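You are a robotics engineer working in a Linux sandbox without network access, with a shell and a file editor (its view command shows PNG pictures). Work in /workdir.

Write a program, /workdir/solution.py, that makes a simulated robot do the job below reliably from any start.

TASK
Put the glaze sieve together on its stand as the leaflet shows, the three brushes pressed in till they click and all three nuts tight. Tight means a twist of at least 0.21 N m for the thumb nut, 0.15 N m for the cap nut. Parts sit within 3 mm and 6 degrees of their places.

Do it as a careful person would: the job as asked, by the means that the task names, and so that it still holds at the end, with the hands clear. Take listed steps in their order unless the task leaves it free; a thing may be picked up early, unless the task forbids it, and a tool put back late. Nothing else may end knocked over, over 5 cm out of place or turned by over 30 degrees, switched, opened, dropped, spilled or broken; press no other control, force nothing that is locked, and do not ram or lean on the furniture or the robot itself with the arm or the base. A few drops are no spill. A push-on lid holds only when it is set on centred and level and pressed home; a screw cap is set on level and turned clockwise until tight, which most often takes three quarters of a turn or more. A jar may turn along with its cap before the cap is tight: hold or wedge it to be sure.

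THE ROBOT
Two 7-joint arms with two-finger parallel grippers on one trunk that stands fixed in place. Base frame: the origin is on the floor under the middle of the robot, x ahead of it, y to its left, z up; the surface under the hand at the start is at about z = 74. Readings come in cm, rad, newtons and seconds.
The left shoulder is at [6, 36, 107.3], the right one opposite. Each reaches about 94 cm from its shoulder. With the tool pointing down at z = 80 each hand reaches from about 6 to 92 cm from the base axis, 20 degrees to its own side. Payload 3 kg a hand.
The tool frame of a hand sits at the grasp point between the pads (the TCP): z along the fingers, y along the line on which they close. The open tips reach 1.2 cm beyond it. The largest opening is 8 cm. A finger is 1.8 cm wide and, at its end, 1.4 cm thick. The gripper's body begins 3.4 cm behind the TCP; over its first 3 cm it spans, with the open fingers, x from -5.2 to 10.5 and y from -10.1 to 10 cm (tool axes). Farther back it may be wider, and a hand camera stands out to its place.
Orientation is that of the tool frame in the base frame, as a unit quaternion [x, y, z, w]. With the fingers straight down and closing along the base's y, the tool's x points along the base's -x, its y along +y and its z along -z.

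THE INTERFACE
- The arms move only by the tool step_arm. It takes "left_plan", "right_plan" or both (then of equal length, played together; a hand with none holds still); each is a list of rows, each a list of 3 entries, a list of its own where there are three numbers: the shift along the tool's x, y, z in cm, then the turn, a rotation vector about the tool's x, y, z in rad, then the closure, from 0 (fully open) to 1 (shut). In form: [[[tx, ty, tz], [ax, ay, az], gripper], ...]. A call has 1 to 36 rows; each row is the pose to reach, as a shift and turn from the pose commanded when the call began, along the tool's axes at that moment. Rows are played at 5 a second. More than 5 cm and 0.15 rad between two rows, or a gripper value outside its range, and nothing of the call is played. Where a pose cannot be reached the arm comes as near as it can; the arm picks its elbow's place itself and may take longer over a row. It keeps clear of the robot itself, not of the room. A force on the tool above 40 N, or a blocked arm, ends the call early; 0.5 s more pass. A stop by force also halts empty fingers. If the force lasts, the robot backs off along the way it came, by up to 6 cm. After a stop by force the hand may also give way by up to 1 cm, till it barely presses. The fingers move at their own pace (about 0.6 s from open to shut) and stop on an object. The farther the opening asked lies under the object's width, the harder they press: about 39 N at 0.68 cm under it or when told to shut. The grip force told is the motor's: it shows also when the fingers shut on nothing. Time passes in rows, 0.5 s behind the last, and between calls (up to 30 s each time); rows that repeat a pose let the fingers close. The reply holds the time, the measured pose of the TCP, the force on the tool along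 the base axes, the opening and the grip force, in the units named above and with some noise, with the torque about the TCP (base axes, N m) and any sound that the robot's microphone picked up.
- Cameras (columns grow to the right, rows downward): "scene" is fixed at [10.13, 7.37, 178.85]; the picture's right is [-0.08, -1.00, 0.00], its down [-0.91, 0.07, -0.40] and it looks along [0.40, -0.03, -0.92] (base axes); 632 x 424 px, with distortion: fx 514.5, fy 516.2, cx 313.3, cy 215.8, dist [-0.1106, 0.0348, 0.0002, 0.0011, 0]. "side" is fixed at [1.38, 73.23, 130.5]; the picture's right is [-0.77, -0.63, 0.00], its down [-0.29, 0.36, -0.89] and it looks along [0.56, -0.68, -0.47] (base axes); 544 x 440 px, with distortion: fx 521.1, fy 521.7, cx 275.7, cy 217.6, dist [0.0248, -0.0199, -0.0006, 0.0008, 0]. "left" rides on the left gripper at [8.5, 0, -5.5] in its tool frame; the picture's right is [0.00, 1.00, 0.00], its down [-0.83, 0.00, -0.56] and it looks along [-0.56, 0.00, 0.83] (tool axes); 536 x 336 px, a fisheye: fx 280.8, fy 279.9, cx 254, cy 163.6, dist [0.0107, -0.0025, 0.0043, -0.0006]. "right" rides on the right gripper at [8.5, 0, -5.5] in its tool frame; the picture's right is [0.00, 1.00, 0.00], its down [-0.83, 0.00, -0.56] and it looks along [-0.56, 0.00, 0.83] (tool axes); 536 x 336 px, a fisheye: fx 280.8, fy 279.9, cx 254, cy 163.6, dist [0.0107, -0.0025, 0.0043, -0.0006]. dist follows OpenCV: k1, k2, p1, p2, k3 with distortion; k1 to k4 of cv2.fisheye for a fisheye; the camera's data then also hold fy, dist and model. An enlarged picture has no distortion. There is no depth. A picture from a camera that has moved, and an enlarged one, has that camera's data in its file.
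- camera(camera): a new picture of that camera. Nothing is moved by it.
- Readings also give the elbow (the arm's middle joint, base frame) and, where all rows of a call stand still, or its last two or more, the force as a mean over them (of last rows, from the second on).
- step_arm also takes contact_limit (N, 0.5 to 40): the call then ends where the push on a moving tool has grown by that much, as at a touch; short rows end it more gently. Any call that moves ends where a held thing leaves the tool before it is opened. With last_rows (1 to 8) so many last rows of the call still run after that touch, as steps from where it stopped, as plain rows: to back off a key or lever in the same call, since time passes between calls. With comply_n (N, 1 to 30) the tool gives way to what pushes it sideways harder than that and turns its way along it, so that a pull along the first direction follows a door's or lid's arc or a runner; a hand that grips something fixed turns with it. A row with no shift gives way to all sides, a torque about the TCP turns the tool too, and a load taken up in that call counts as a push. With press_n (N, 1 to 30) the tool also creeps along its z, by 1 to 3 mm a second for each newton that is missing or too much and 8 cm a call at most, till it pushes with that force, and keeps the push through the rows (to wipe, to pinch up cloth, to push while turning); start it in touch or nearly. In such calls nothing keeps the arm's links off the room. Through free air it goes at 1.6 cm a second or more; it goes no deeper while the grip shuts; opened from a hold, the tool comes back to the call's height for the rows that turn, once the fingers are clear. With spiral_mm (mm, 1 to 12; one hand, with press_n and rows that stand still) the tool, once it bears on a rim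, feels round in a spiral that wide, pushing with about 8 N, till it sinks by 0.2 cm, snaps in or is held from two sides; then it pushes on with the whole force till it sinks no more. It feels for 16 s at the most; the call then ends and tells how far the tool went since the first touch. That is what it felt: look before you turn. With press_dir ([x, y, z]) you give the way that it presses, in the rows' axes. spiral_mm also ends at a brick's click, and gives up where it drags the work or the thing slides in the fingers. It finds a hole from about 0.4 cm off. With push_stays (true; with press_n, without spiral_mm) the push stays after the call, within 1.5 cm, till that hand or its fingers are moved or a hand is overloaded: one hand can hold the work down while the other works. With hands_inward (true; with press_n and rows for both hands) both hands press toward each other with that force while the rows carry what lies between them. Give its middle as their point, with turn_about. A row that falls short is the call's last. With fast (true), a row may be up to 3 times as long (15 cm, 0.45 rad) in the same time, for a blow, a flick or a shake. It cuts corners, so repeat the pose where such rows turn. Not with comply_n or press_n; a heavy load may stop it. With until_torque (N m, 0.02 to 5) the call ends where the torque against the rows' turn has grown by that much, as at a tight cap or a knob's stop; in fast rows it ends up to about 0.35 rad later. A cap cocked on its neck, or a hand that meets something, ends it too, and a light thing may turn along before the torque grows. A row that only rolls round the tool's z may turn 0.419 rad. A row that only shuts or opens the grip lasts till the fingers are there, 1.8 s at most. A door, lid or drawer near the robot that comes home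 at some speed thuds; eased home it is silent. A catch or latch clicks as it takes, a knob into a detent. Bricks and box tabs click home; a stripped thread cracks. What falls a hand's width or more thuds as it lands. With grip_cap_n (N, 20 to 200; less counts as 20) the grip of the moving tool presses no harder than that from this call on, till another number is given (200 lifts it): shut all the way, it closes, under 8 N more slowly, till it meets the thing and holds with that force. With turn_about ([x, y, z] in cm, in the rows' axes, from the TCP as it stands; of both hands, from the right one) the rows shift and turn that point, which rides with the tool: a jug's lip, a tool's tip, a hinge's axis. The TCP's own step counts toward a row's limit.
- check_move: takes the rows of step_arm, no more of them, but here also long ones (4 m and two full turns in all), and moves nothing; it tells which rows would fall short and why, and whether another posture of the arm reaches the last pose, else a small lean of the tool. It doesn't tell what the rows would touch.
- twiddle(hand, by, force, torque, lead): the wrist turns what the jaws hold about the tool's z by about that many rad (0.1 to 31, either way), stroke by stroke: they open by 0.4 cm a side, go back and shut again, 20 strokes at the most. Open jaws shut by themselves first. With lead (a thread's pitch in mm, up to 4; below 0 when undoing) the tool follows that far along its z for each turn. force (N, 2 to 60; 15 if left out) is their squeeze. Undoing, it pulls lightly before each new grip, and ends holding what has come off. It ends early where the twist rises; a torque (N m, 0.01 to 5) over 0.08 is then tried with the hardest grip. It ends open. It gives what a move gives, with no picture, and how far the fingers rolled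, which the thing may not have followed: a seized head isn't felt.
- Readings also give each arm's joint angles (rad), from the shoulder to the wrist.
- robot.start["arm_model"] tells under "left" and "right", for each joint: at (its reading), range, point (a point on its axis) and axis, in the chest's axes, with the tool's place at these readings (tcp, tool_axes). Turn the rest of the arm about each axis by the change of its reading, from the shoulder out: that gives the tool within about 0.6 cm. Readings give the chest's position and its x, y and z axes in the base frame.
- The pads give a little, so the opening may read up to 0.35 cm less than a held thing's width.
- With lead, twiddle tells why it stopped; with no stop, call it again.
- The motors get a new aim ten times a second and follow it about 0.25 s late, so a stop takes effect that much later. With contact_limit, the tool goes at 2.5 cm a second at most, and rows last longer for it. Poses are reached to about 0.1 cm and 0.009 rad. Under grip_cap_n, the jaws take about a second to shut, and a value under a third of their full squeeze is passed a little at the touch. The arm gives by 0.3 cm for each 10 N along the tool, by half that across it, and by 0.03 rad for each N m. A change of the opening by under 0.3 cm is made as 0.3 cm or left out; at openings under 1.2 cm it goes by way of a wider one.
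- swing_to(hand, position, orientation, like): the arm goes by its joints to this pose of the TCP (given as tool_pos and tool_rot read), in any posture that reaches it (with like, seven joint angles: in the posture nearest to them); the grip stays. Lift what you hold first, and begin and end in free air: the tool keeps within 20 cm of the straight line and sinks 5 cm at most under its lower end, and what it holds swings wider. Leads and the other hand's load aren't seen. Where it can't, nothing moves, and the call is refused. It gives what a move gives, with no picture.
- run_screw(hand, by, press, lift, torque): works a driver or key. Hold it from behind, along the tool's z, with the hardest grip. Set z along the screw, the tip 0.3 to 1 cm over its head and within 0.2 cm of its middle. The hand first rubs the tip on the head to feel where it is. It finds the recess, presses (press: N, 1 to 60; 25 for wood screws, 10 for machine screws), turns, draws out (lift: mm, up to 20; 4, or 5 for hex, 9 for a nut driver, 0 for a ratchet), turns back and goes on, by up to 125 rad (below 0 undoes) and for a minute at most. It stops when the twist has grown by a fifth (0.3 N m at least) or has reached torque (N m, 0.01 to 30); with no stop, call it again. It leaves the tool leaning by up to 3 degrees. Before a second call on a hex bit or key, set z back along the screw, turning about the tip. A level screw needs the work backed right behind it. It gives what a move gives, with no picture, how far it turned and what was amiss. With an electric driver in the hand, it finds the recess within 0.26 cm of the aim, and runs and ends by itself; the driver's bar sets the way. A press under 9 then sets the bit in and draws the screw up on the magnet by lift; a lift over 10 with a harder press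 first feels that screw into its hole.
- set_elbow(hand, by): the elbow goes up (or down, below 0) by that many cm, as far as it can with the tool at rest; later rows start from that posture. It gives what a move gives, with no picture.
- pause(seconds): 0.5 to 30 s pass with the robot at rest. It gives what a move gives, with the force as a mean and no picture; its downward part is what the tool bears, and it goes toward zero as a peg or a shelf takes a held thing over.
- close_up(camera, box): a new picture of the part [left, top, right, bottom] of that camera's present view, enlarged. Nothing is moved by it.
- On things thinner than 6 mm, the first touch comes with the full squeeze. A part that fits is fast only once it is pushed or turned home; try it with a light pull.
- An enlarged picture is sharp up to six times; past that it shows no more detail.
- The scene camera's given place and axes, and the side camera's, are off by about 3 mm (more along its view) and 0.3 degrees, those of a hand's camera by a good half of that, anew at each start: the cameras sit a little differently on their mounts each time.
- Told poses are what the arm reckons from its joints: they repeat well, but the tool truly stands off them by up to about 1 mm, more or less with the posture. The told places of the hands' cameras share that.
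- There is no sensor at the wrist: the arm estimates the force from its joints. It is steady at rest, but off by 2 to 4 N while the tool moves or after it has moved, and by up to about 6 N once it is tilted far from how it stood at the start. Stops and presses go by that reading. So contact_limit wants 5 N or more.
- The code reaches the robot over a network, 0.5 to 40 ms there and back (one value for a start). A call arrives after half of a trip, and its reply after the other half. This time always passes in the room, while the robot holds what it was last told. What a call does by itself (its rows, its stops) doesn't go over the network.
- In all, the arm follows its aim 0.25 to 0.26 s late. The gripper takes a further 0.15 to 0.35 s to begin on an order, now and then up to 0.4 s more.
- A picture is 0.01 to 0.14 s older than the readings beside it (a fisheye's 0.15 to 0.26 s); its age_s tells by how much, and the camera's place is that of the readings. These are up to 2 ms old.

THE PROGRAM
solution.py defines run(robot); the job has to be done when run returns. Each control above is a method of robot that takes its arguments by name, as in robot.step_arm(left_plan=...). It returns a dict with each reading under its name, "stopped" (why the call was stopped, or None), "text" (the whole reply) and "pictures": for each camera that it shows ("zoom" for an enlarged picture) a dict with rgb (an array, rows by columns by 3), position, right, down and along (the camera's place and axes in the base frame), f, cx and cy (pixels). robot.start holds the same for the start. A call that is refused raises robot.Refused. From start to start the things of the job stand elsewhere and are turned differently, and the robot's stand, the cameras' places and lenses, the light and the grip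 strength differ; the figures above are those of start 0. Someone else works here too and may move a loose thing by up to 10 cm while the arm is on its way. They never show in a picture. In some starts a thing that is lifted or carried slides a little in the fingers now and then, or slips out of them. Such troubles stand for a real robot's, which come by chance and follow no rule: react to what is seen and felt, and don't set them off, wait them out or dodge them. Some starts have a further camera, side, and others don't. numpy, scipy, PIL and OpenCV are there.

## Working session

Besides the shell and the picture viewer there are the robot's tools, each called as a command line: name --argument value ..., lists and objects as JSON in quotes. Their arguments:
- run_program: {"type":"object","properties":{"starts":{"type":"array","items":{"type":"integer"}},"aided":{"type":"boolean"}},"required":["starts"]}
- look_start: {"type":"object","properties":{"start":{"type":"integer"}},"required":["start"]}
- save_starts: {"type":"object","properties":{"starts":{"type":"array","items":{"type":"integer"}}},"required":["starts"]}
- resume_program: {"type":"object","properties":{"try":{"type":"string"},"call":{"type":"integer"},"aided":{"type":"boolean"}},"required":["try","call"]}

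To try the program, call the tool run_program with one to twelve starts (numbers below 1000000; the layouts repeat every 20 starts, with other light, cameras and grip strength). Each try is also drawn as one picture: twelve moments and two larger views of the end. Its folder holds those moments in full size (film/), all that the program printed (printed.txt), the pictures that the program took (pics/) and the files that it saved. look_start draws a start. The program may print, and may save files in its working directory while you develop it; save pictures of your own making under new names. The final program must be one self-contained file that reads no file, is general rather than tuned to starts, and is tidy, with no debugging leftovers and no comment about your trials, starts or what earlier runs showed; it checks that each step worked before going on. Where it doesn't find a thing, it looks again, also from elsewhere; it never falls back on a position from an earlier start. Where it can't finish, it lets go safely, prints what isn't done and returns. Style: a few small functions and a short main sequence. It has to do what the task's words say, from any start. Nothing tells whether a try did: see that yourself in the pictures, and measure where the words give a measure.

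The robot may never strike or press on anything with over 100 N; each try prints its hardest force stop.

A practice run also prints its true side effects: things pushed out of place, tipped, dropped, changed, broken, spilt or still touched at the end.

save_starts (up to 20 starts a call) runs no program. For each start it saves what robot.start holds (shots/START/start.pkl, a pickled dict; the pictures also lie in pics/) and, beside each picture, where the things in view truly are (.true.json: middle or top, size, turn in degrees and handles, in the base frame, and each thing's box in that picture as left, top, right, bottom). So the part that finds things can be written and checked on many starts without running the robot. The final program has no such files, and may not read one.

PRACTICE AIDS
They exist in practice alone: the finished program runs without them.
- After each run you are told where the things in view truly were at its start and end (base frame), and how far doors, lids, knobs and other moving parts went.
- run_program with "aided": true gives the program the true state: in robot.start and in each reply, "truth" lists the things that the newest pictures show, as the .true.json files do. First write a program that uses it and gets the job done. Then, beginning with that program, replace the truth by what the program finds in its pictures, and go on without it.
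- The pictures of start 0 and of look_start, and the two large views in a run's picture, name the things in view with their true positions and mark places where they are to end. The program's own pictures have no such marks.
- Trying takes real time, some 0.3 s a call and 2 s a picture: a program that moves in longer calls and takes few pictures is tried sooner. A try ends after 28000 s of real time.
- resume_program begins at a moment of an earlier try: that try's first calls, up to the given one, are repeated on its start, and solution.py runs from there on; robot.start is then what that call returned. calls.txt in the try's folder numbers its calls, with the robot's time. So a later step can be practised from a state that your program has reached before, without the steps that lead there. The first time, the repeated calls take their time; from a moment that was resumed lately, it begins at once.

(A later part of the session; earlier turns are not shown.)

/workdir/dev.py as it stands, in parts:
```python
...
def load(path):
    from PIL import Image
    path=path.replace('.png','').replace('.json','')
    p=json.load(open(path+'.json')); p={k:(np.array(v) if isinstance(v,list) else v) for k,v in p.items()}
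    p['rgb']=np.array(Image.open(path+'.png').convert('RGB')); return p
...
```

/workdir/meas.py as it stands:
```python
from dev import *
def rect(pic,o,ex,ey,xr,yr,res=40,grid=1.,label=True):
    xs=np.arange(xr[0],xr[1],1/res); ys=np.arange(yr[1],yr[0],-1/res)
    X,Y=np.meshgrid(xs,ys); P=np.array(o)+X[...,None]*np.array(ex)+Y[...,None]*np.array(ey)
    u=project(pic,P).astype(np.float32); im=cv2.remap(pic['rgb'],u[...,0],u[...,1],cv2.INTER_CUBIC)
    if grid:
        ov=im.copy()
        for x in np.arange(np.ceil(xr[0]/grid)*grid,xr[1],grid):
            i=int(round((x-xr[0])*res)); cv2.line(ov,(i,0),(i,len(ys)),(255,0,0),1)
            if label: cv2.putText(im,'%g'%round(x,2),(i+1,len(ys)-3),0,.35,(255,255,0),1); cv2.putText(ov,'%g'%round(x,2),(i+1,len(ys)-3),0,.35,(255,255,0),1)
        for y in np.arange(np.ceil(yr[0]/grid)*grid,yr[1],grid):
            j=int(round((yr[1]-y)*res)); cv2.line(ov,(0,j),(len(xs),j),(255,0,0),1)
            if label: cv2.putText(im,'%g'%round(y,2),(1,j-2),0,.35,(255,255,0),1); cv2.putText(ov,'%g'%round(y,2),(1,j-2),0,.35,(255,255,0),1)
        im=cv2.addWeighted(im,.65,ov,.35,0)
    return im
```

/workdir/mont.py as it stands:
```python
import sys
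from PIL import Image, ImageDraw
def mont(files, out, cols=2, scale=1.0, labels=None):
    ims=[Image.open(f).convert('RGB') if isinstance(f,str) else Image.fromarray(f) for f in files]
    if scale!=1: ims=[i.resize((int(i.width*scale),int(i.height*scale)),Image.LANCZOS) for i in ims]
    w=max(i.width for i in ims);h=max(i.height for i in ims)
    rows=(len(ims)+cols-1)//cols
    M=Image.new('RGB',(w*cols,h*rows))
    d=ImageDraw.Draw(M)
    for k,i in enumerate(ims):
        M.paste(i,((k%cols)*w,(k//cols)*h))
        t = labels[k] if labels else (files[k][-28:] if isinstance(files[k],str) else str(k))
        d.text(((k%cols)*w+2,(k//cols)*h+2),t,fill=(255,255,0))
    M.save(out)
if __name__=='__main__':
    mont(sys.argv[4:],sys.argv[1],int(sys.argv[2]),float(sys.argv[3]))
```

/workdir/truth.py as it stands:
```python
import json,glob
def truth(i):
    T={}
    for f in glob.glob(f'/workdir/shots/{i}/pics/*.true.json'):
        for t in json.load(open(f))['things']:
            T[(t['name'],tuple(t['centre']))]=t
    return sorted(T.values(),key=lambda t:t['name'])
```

View /workdir/v/a.png

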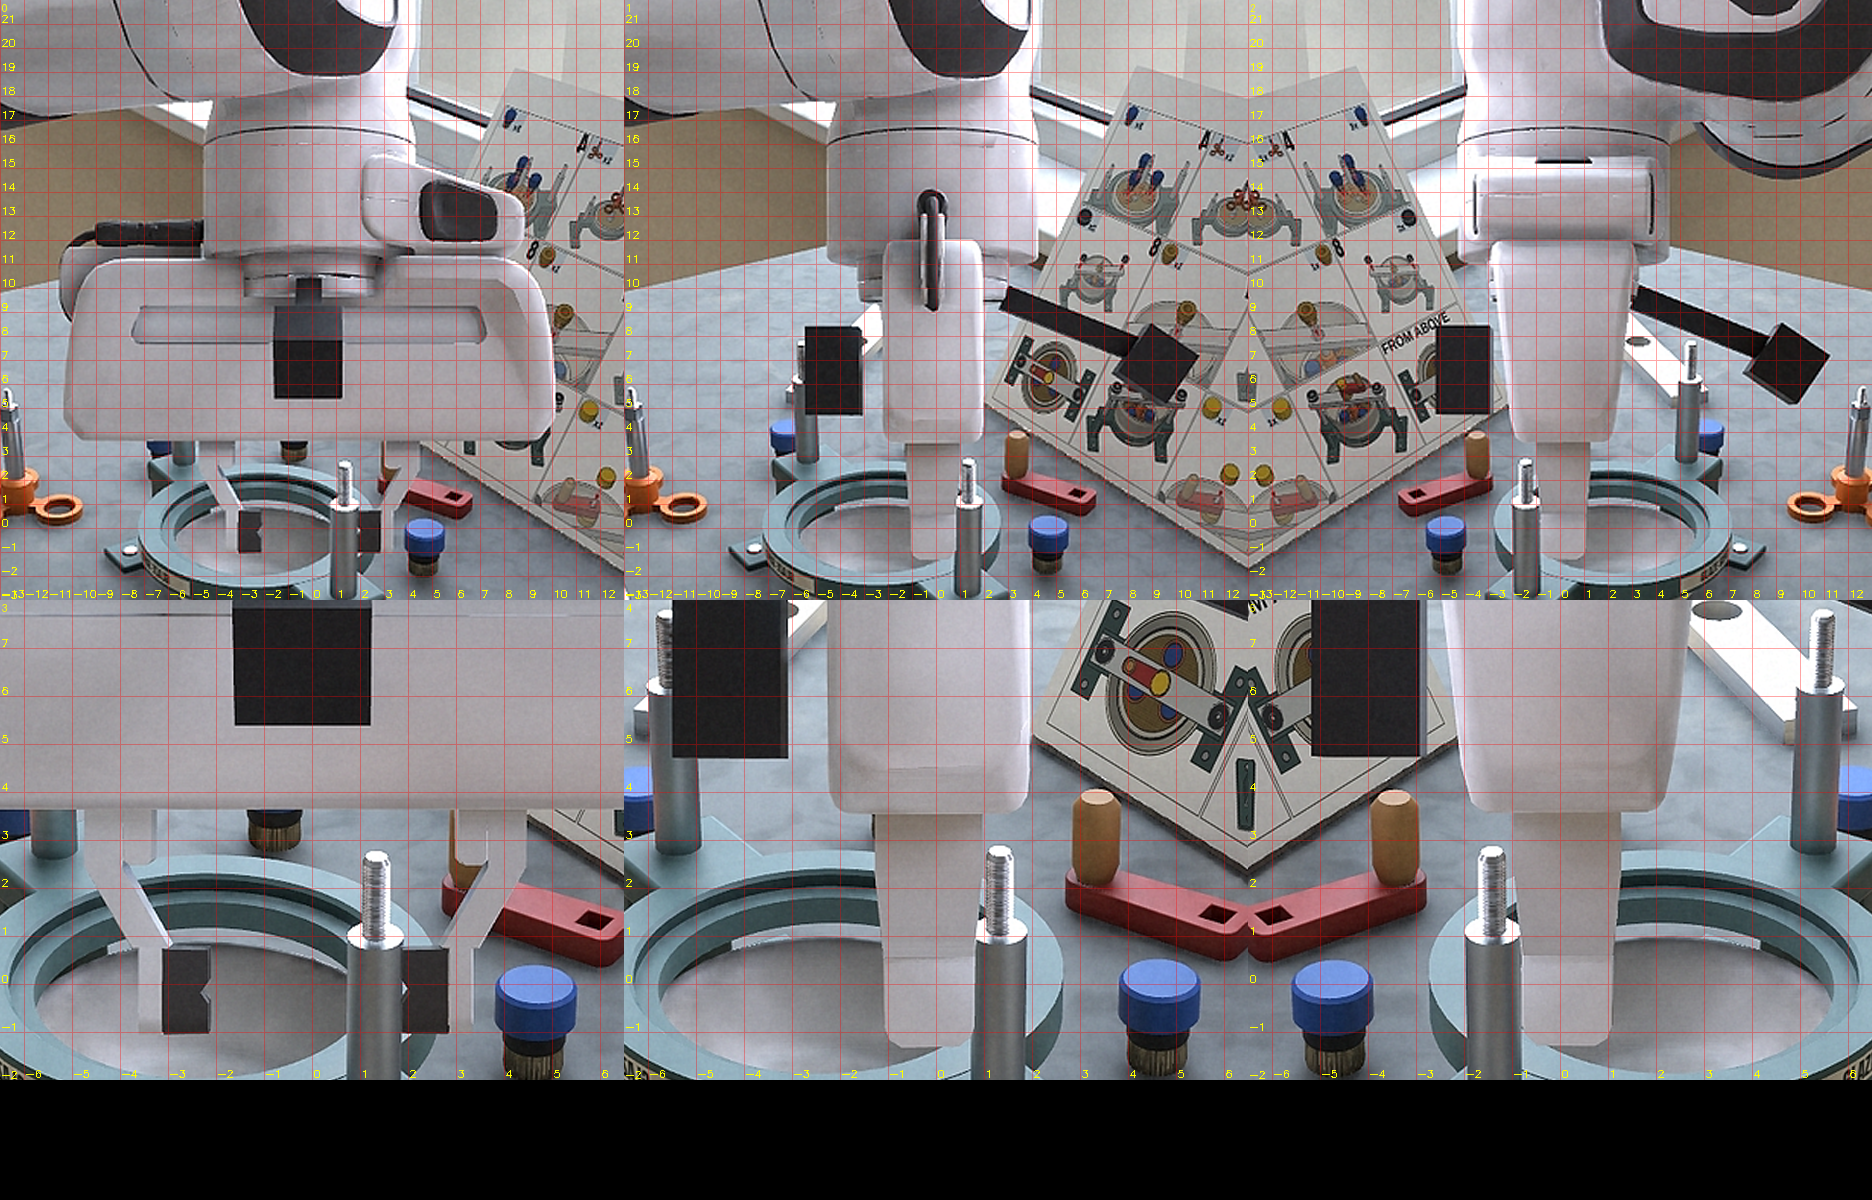

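run_program --starts '[0]' --aided true

```text
start 0: the program ran to its end; ended at 191 s after 130 calls; force stops 4, the hardest at 112 N; side effects: none; picture: runs/005_start0/film.png
truly, at the start (base frame, cm): mesh screen middle [35.0, 27.5, 75.8], turned 96.0 degrees; brush rotor middle [45.6, -13.3, 78.9], turned -34.0 degrees; sieve hopper middle [54.1, 34.0, 77.0], turned -86.0 degrees; sieve bridge middle [73.4, -25.4, 74.6], turned 150.0 degrees; brass bush middle [50.0, -30.1, 75.1], turned 29.0 degrees; sieve crank middle [68.9, 4.3, 76.3], turned -107.0 degrees; sieve brush middle [62.5, 11.1, 75.7], turned -116.0 degrees; sieve brush middle [65.8, -7.2, 75.7], turned -179.0 degrees; sieve brush middle [57.0, -12.2, 75.7], turned 117.0 degrees; thumb nut middle [59.9, 21.5, 74.7], turned -22.0 degrees; thumb nut middle [38.2, 9.0, 74.7], turned -146.0 degrees; cap nut middle [36.2, 2.5, 74.9], turned -9.0 degrees; leaflet middle [82.9, 11.7, 87.3], turned -85.0 degrees; catch bowl middle [50.6, 8.0, 76.3], turned 6.0 degrees
truly, at the end (base frame, cm): mesh screen middle [34.9, 27.5, 75.8], turned 94.0 degrees; brush rotor middle [45.6, -13.3, 78.9], turned -34.0 degrees; sieve hopper middle [56.1, 33.2, 77.0], turned -89.0 degrees; sieve bridge middle [73.4, -25.4, 74.6], turned 150.0 degrees; brass bush middle [49.7, -30.0, 75.1], turned 26.0 degrees; sieve crank middle [68.9, 4.3, 76.3], turned -107.0 degrees; sieve brush middle [62.5, 11.1, 75.7], turned -116.0 degrees; sieve brush middle [66.2, -7.4, 75.7], turned -167.0 degrees; sieve brush middle [57.0, -12.2, 75.7], turned 117.0 degrees; thumb nut middle [59.9, 21.5, 74.7], turned -22.0 degrees; thumb nut middle [38.1, 8.9, 74.7], turned -145.0 degrees; cap nut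 middle [36.1, 2.7, 74.9], turned -9.0 degrees; catch bowl middle [50.6, 8.0, 76.3], turned 6.0 degrees
 80.5 ] err [-0.02  0.15 -0.03] [ 0.004  0.001 -0.003] F [-0.3, -0.2, -0.6] w 4.83 0.0 t 144.1 
move left [ 45.16 -14.1   80.5 ] err [-0.01 -0.09  0.  ] [ 0.004  0.001 -0.003] F [0.0, -0.3, -0.9] w 1.37 39.1 t 145.7 
move left [ 45.16 -14.1  103.  ] err [-0.01  0.14  0.  ] [-0.001  0.001 -0.003] F [0.5, -0.2, -1.7] w 1.37 38.5 t 147.8 
move left [ 30.99  37.09 107.63] err [-0.23 -0.06 -0.16] [-0.001 -0.006  0.003] F [1.6, -0.6, -2.1] w 1.37 38.9 t 151.5 
move left [ 31.48  36.49 106.62] err [ 0.09 -0.05  0.02] [-0.003  0.004  0.002] F [1.4, -0.2, 0.9] w 1.37 39.1 t 153.8 
move left [ 45.16 -14.1  103.  ] err [-0.13 -0.   -0.07] [-0.    -0.003  0.   ] F [0.8, -0.5, -0.9] w 1.37 38.9 t 157.5 
move left [ 45.16 -14.1   80.6 ] err [-0.01  0.05  0.  ] [ 0.001 -0.001  0.   ] F [0.6, -0.2, -1.0] w 1.37 38.7 t 159.8 
move left [ 45.15 -14.05  80.6 ] err [0. 0. 0.] [0. 0. 0.] F [0.6, -0.2, -0.1] w 4.79 0.1 t 161.8 
move left [ 45.16 -14.1  103.  ] err [0.03 0.06 0.  ] [ 0.001 -0.001  0.   ] F [-0.2, -0.1, -0.6] w 4.79 0.1 t 163.7 
move left [ 54.1  41.4 103. ] err [ 0.16  0.03 -0.17] [-0.006  0.004 -0.004] F [0.6, -0.6, -0.2] w 3.95 0.2 t 167.4 
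move left [54.1 41.4 79.9] err [0.03 0.35 0.89] [ 0.028 -0.004  0.012] F [-1.8, 5.2, 24.9] w 4.07 3.0 t 169.8 
move left [54.1 41.4 79.9] err [0.21 0.59 0.79] [ 0.028 -0.006  0.01 ] F [1.9, 0.2, 2.7] w 4.03 3.5 t 170.8 stopped in row 2 (left hand): the force on the tool passed its limit at 49 N (the readings are from after the stop); the commanded pose is now the measured one
move left [ 54.1  41.4 103. ] err [-0.11 -0.09 -0.09] [-0.002 -0.002  0.   ] F [0.4, -1.5, -1.4] w 0.0 21.7 t 172.8 
move left [ 31.44  36.55 108.96] err [-0.03  0.08  0.07] [ 0.    -0.001 -0.002] F [1.5, 0.4, -0.2] w 0.0 22.1 t 177.2 
move left [ 32.41  35.36 106.94] err [-0.02 -0.02 -0.01] [-0.005  0.005  0.   ] F [1.0, 0.6, 0.6] w 0.0 21.9 t 179.5 
move left [ 54.1  41.4 103. ] err [0.06 0.09 0.01] [ 0.    -0.002  0.   ] F [1.6, -0.7, 0.0] w 0.0 22.5 t 184.0 
move left [54.1 41.4 80. ] err [ 0.07 -0.07  1.23] [0.    0.002 0.   ] F [-0.1, -1.7, 6.6] w 0.0 0.0 t 186.3 stopped in row 9 (left hand): the force on the tool passed its limit at 49 N (the readings are from after the stop); the commanded pose is now the measured one
move left [54.17 41.33 81.23] err [-0.01  0.01  0.01] [0.    0.002 0.   ] F [1.0, -1.5, 0.9] w 3.99 0.0 t 188.8 
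move left [ 54.1  41.4 103. ] err [-0.14 -0.08 -0.06] [ 0.    -0.004 -0.002] F [1.4, -0.6, -0.4] w 3.99 0.0 t 190.8
```

```bash
cd /workdir; R=runs/005_start0; grep -n -i "stopped" $R/printed.txt | cut -c1-220; grep -E "w [0-9.]+ [1-4][0-9]\." $R/printed.txt | awk '{print $(NF-3),$(NF-2)}' | uniq | tr '\n' ';'
python3 - <<'EOF'
from meas import *
from mont import mont
R='runs/003_start0/'
a=np.radians(6); ex=np.array([np.cos(a),np.sin(a),0]); ey=np.array([-np.sin(a),np.cos(a),0]); ez=np.array([0,0,1.])
o=np.array([50.6,8,74])
ims=[rect(load(R+'stand_side'),o,ey,ez,(-13,13),(0,18),36),rect(load(R+'st0'),o,ey,ez,(-13,13),(0,18),36),
 rect(load('runs/002_start0/pics/006_zoom'),o+[0,0,7.2],-ey,ex,(-13,13),(-9,9),36),rect(load('runs/002_start0/pics/006_zoom'),o+[0,0,.6],-ey,ex,(-13,13),(-9,9),36)]
mont(ims,'v/a.png',2)
R='runs/005_start0/'
mont([R+n+'_'+k+'.png' for k in('a','b','hand') for n in('screen','cap','brush','bush','rotor')],'v/b.png',5,.72)
EOF
```

```text
23:move left [38.2  9.  76. ] err [-0.14 -0.04  0.48] [ 0.    -0.004 -0.006] F [0.7, -0.7, 0.3] w 4.83 0.0 t 59.2 stopped in row 11 (left hand): the force on the tool passed its limit at 84 N (the readings are from after
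29:move left [38.2  9.  76.1] err [-0.12 -0.08  0.44] [0.002 0.006 0.   ] F [0.5, -0.2, -1.0] w 2.85 39.3 t 77.3 stopped in row 10 (left hand): the force on the tool passed its limit at 112 N (the readings are from after
39:move left [65.8 -7.2 77.7] err [ 0.03 -0.21  0.85] [-0.001 -0.004  0.003] F [0.0, -0.7, 3.1] w 0.0 30.5 t 104.5 stopped in row 10 (left hand): the held thing left the tool; the commanded pose is now the measured one
65:move left [54.1 41.4 79.9] err [0.21 0.59 0.79] [ 0.028 -0.006  0.01 ] F [1.9, 0.2, 2.7] w 4.03 3.5 t 170.8 stopped in row 2 (left hand): the force on the tool passed its limit at 49 N (the readings are from after the
70:move left [54.1 41.4 80. ] err [ 0.07 -0.07  1.23] [0.    0.002 0.   ] F [-0.1, -1.7, 6.6] w 0.0 0.0 t 186.3 stopped in row 9 (left hand): the force on the tool passed its limit at 49 N (the readings are from after th
1.14 38.9;1.14 39.3;1.14 38.9;1.14 39.3;1.14 39.5;2.43 39.0;2.43 38.7;2.43 39.2;2.43 38.8;2.43 38.9;2.43 39.1;2.85 39.1;2.85 39.2;2.85 38.7;2.85 38.5;2.85 39.0;now the;2.66 38.6;2.66 38.4;2.66 38.5;2.66 38.6;2.66 38.5;now the;2.93 38.9;2.93 38.8;2.93 38.9;2.93 38.6;2.93 38.3;2.93 38.8;1.37 39.1;1.37 38.5;1.37 38.9;1.37 39.1;1.37 38.9;1.37 38.7;0.0 21.7;0.0 22.1;0.0 21.9;0.0 22.5;
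```

View /workdir/v/a.png

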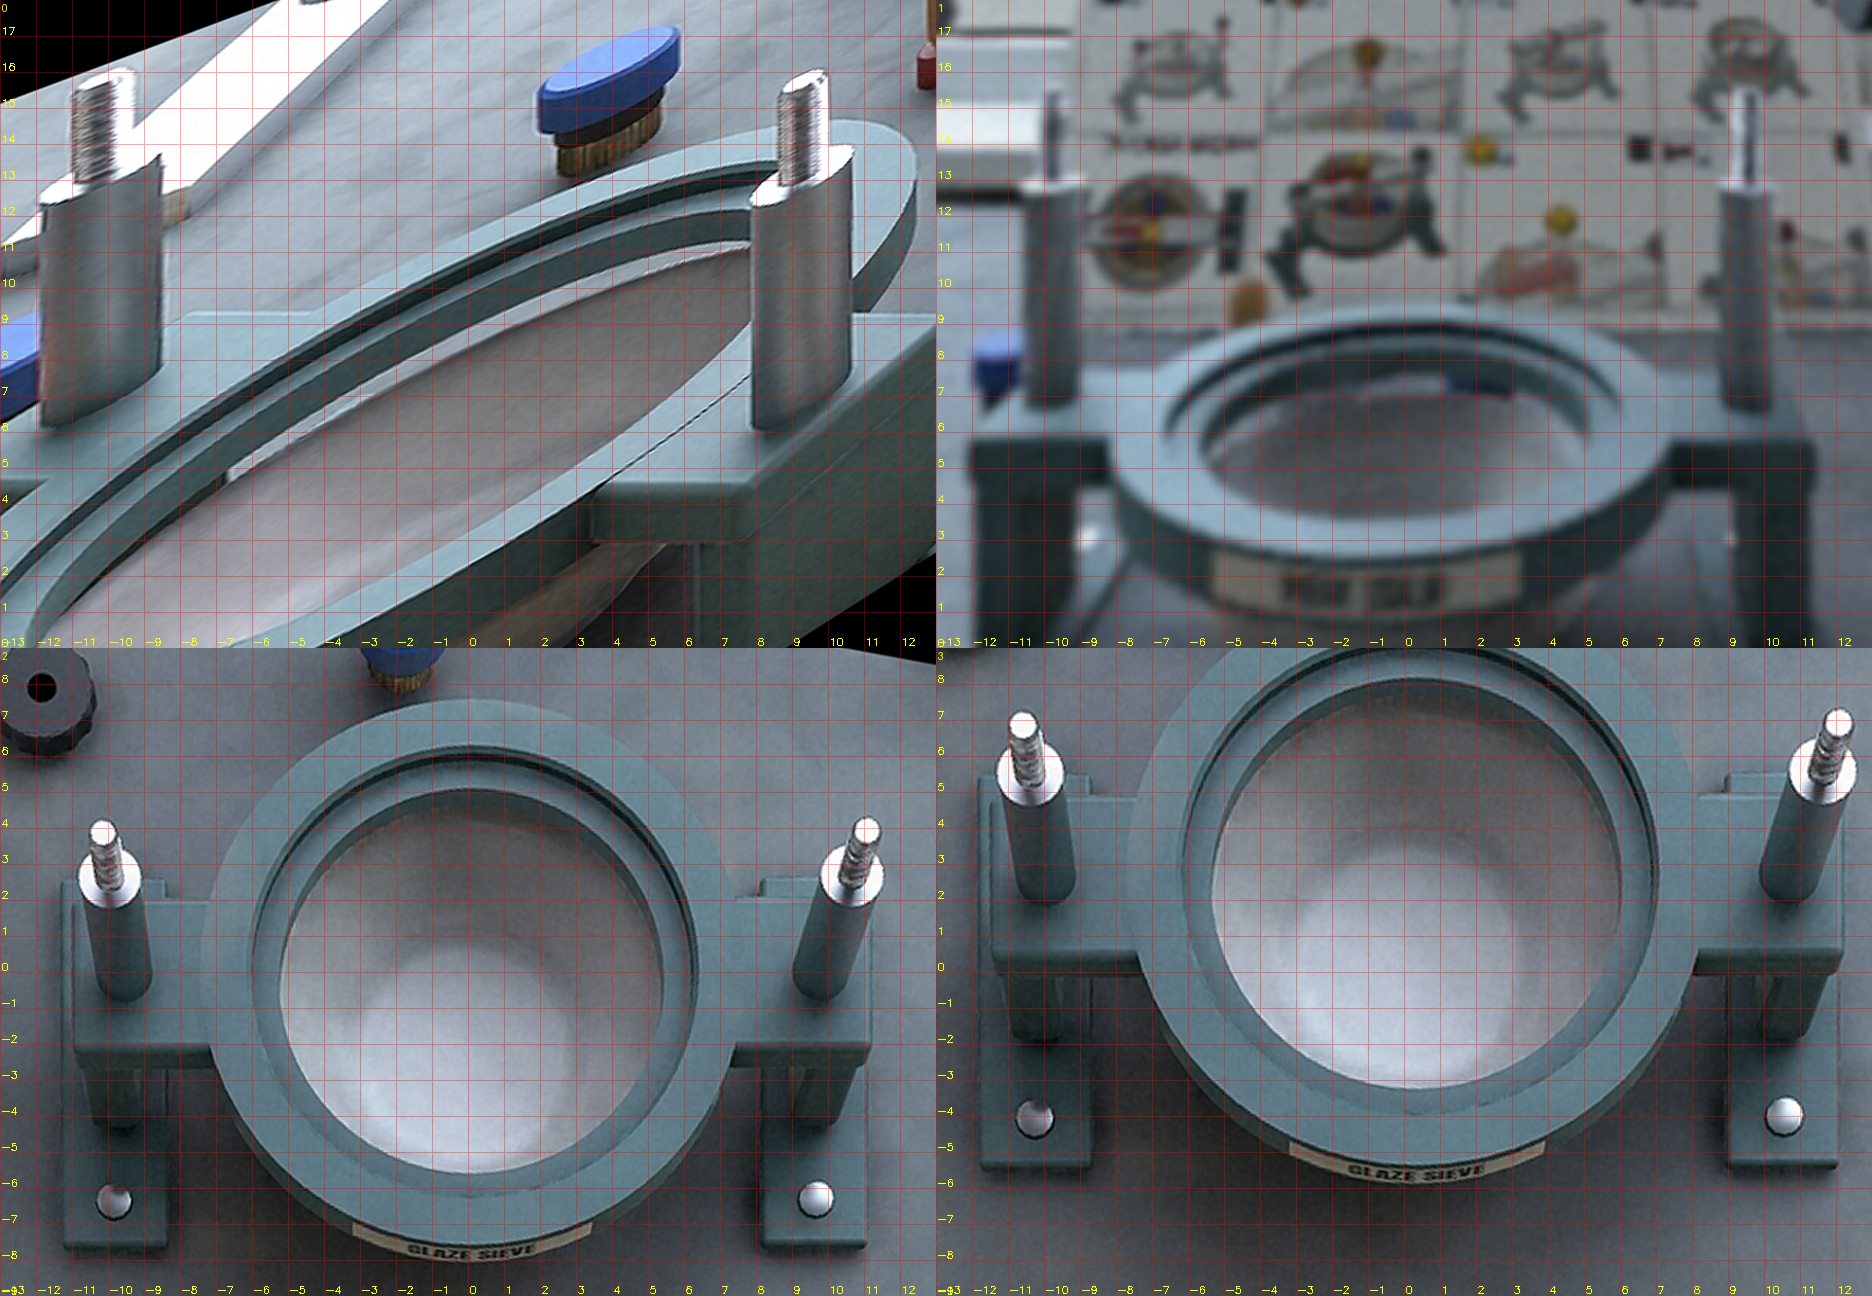

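View /workdir/v/b.png

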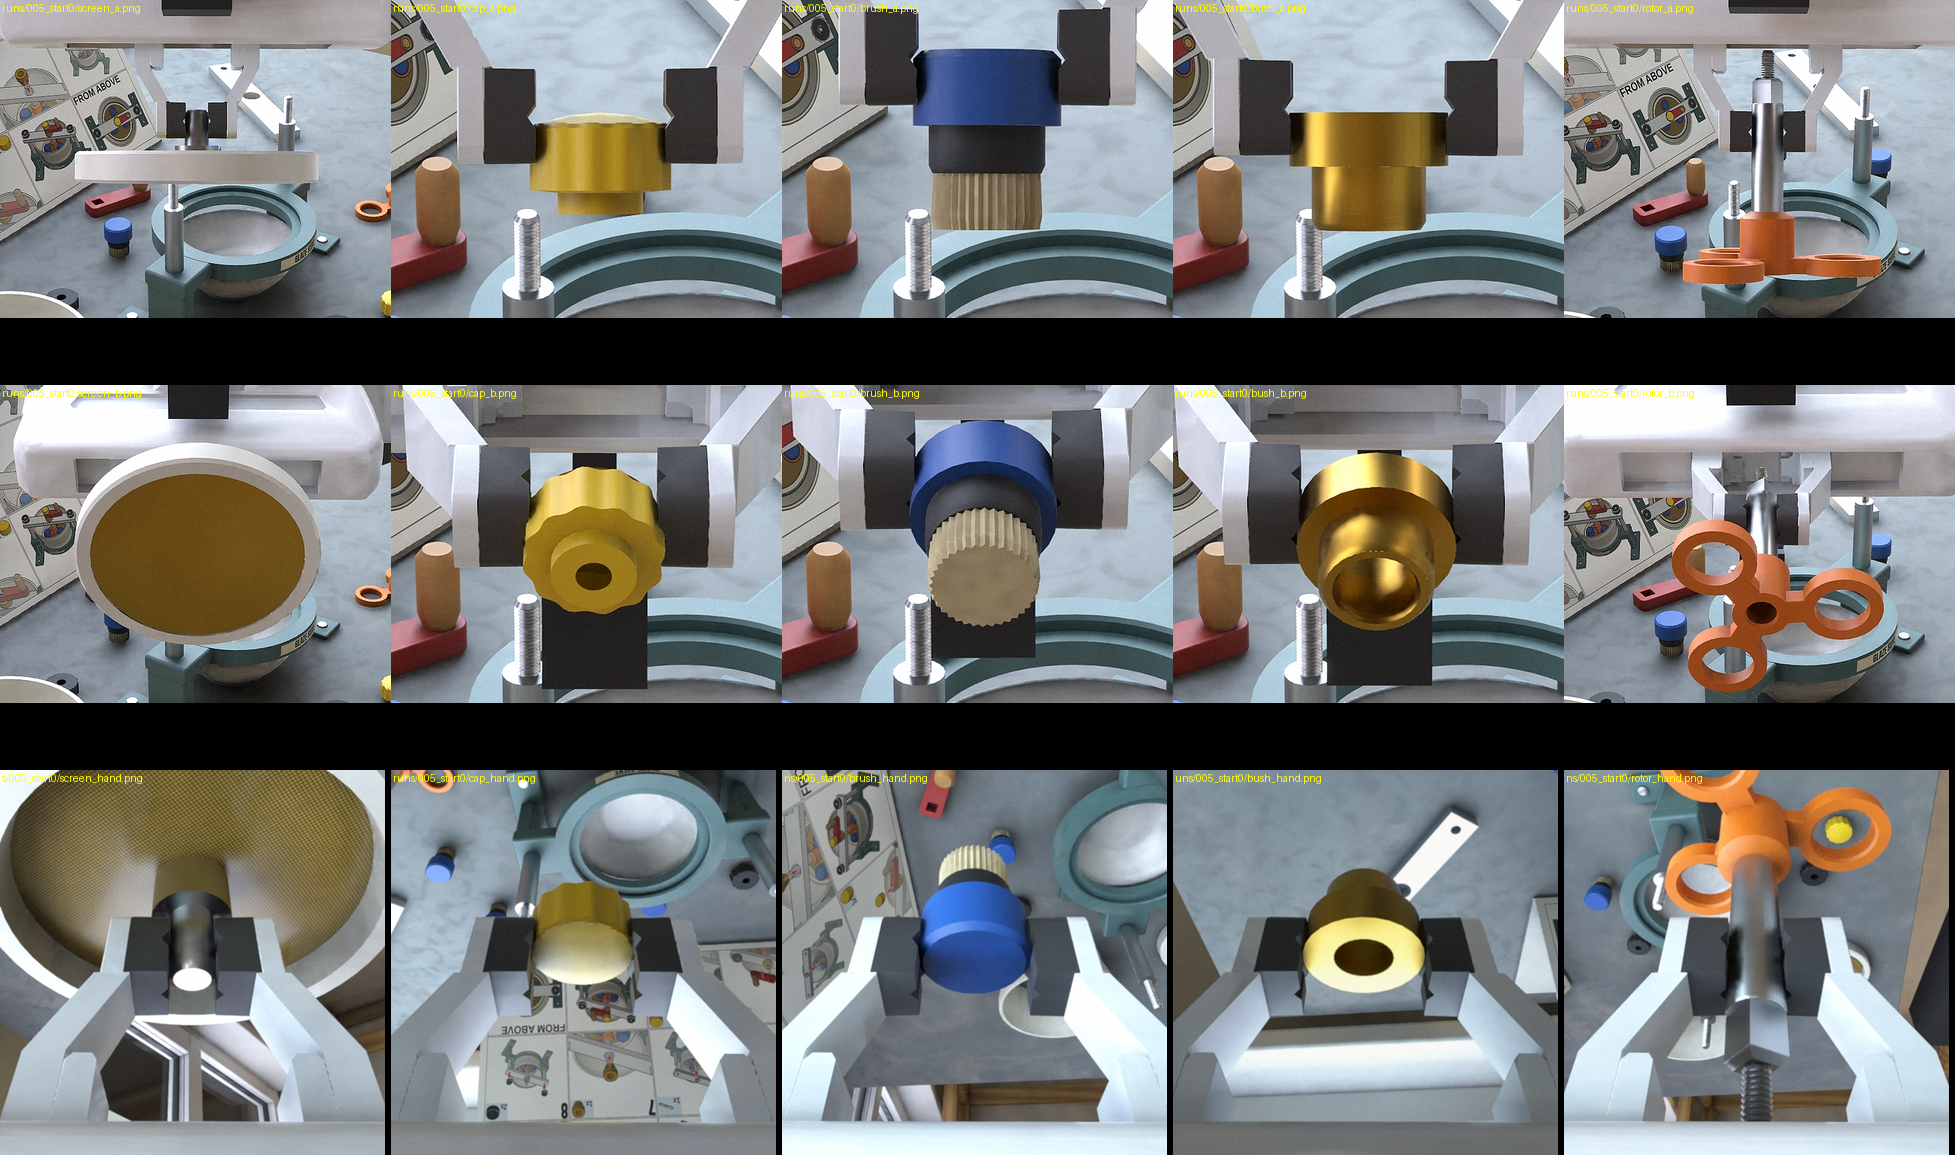

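```bash
cd /workdir; python3 - <<'EOF'
from meas import *
from mont import mont
R='runs/005_start0/'
info=pickle.load(open(R+'info.pkl','rb'))
for k,v in info.items(): print(k,[(t['centre']) for t in v[3] if 'hopper' in t['name']])
ims=[]
for k,xr,yr,res,g in(('cap',(-2.4,2.4),(-3.8,.4),120,.5),('thumb',(-2.4,2.4),(-3.8,.4),120,.5),('brush',(-2.4,2.4),(-3.8,.4),120,.5),('bush',(-2.4,2.4),(-3.8,.4),120,.5),('rotor',(-5.5,5.5),(-7,4),52,1),('screen',(-6.5,6.5),(-5,2),44,1)):
    q,Q,w,T=info[k+'a']
    ims.append(rect(load(R+k+'_a'),q,Q[:,1],-Q[:,2],xr,yr,res,g))
mont(ims,'v/a.png',3)
mont([R+'thumb_b.png',R+'thumb_hand.png',R+'hopper_pre.png'],'v/b.png',3)
EOF
```

```text
screena [[54.1, 34.0, 77.0]]
screenb [[54.1, 34.0, 77.0]]
capa [[54.1, 34.0, 77.0]]
capb [[54.1, 34.0, 77.0]]
thumba [[54.1, 34.0, 77.0]]
thumbb [[54.1, 34.0, 77.0]]
brusha [[54.1, 34.0, 77.0]]
brushb [[54.1, 34.0, 77.0]]
busha [[54.1, 34.0, 77.0]]
bushb [[54.1, 34.0, 77.0]]
rotora [[54.1, 34.0, 77.0]]
rotorb [[54.1, 34.0, 77.0]]
hoppera [[56.0, 33.0, 77.0]]
hopperb [[56.0, 33.0, 77.0]]
```

View /workdir/v/a.png

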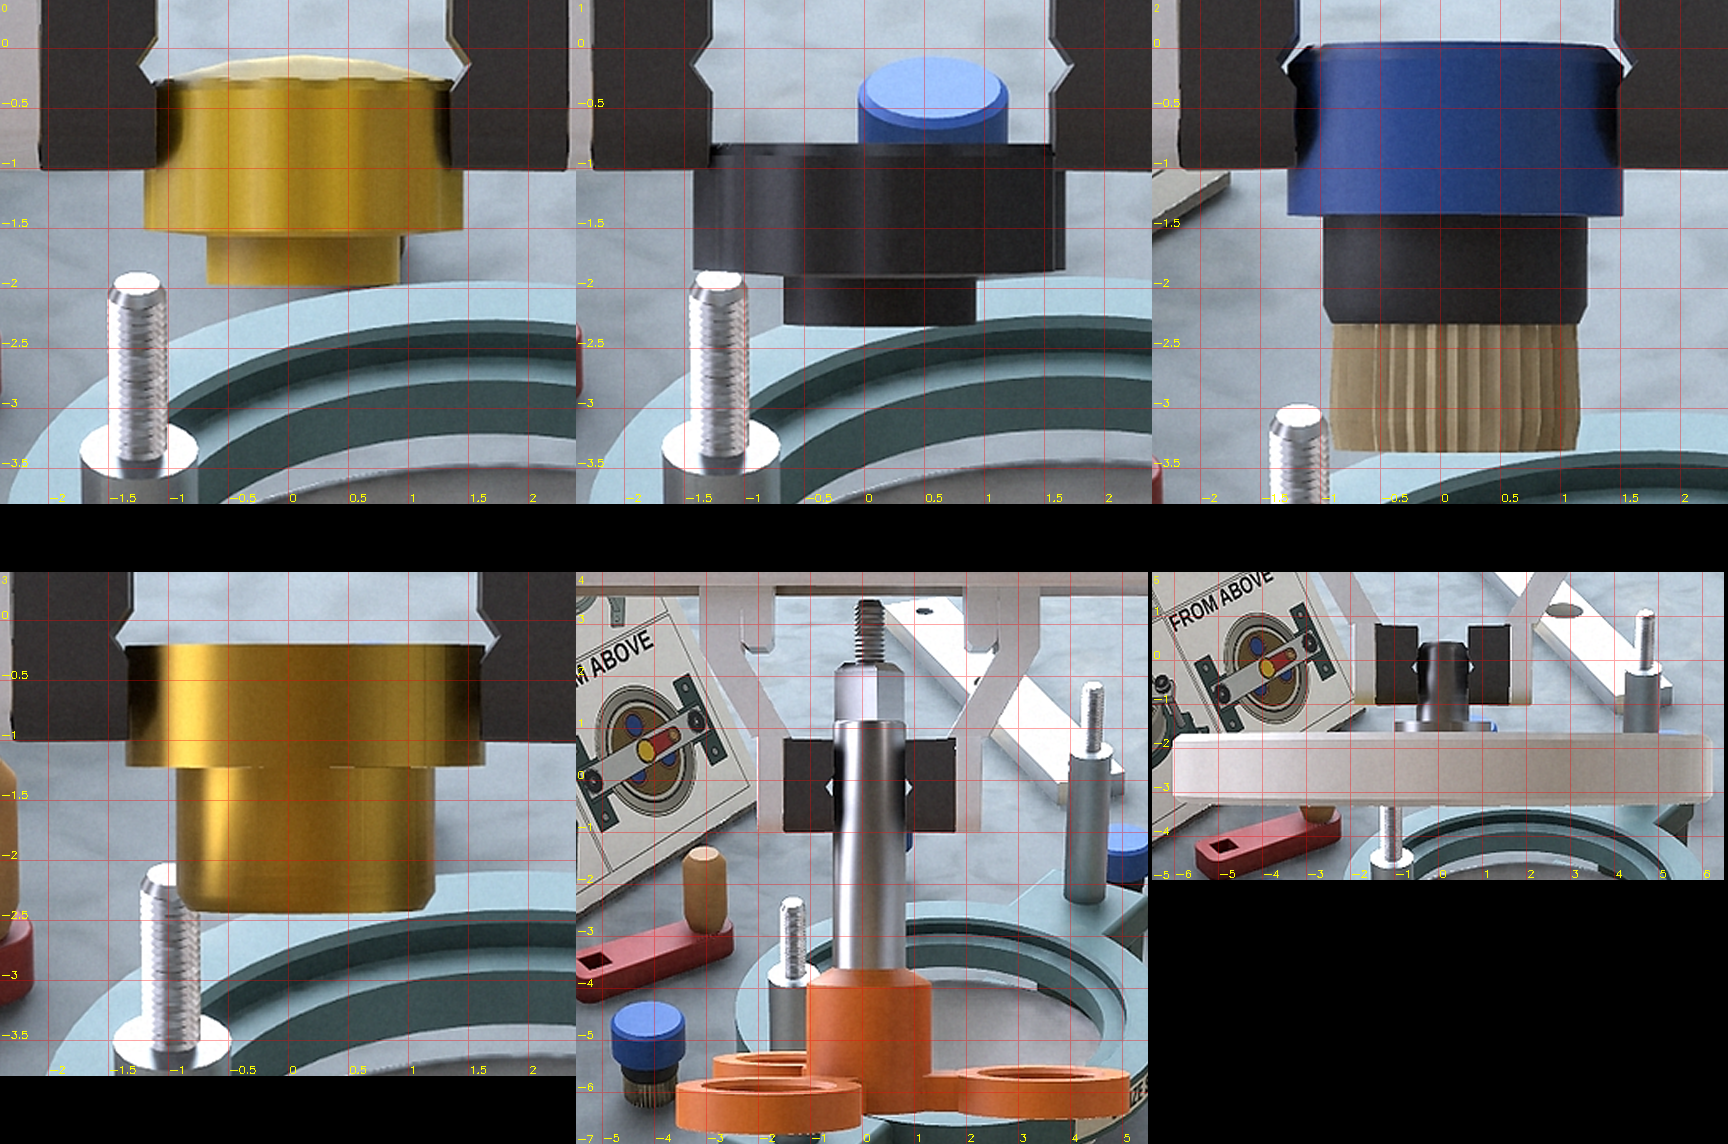

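View /workdir/v/b.png

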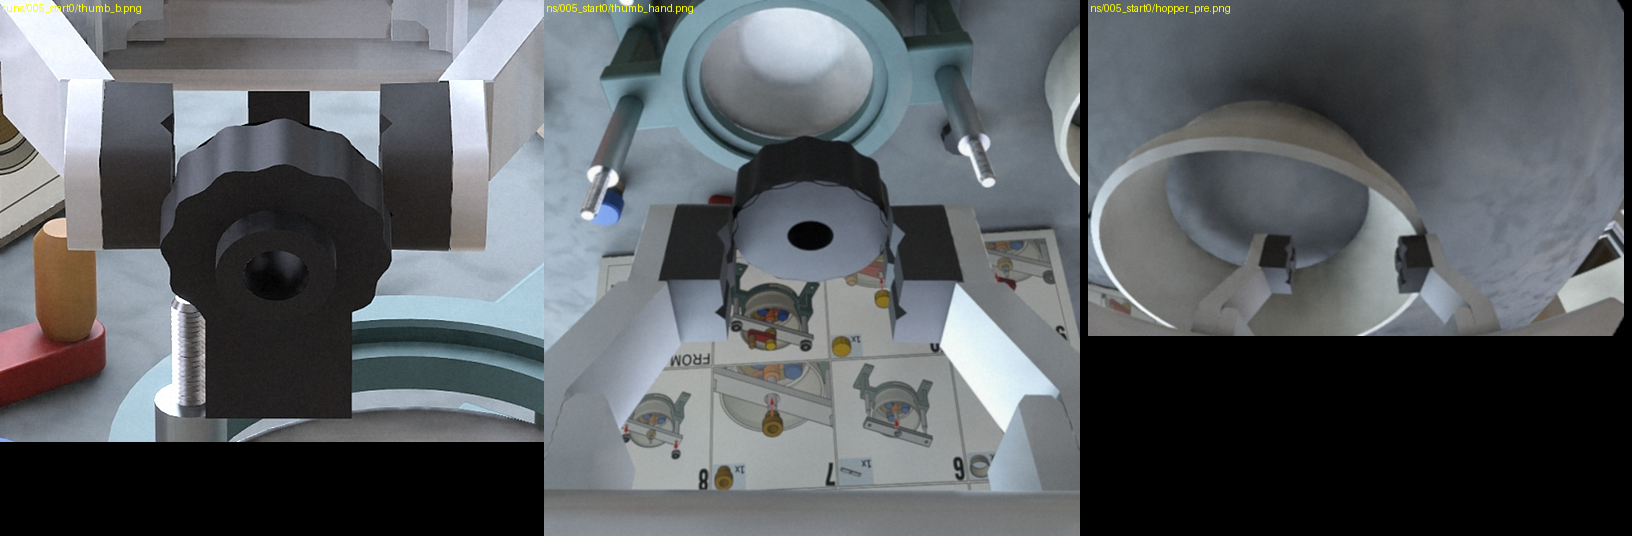

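```bash
cd /workdir
python3 - <<'EOF'
from meas import *
from mont import mont
R='runs/002_start0/pics/'
def fr(a): a=np.radians(a); return np.array([np.cos(a),np.sin(a),0]),np.array([-np.sin(a),np.cos(a),0])
ims=[]
ims.append(rect(load(R+'007_zoom'),[45.6,-13.3,74.7],*fr(-34),(-6,6),(-5.5,5.5),52,1))
ims.append(rect(load(R+'009_zoom'),[68.9,4.3,75.1],*fr(-107),(-4.5,4.5),(-3,5),70,.5))
ims.append(rect(load(R+'008_zoom'),[35,27.5,75.4],*fr(-90),(-7,7),(-6.6,6.6),44,1))
ims.append(rect(load(R+'013_zoom'),[54.1,34,80],*fr(-90),(-9,9),(-8.5,8.5),34,1))
ims.append(rect(load(R+'013_zoom'),[54.1,34,74],*fr(-90),(-9,9),(-8.5,8.5),34,1))
b=rect(load(R+'010_zoom'),[73.4,-25.4,75.2],*fr(150),(-2,12),(-3,3),44,1)
ims.append(np.vstack([b,rect(load(R+'007_zoom'),[45.6,-13.3,82.6],*fr(-34),(-3.5,3.5),(-2.5,1),88,.5)[:,:b.shape[1]]]))
mont(ims,'v/a.png',3)
EOF
```

```text
(no output)
```

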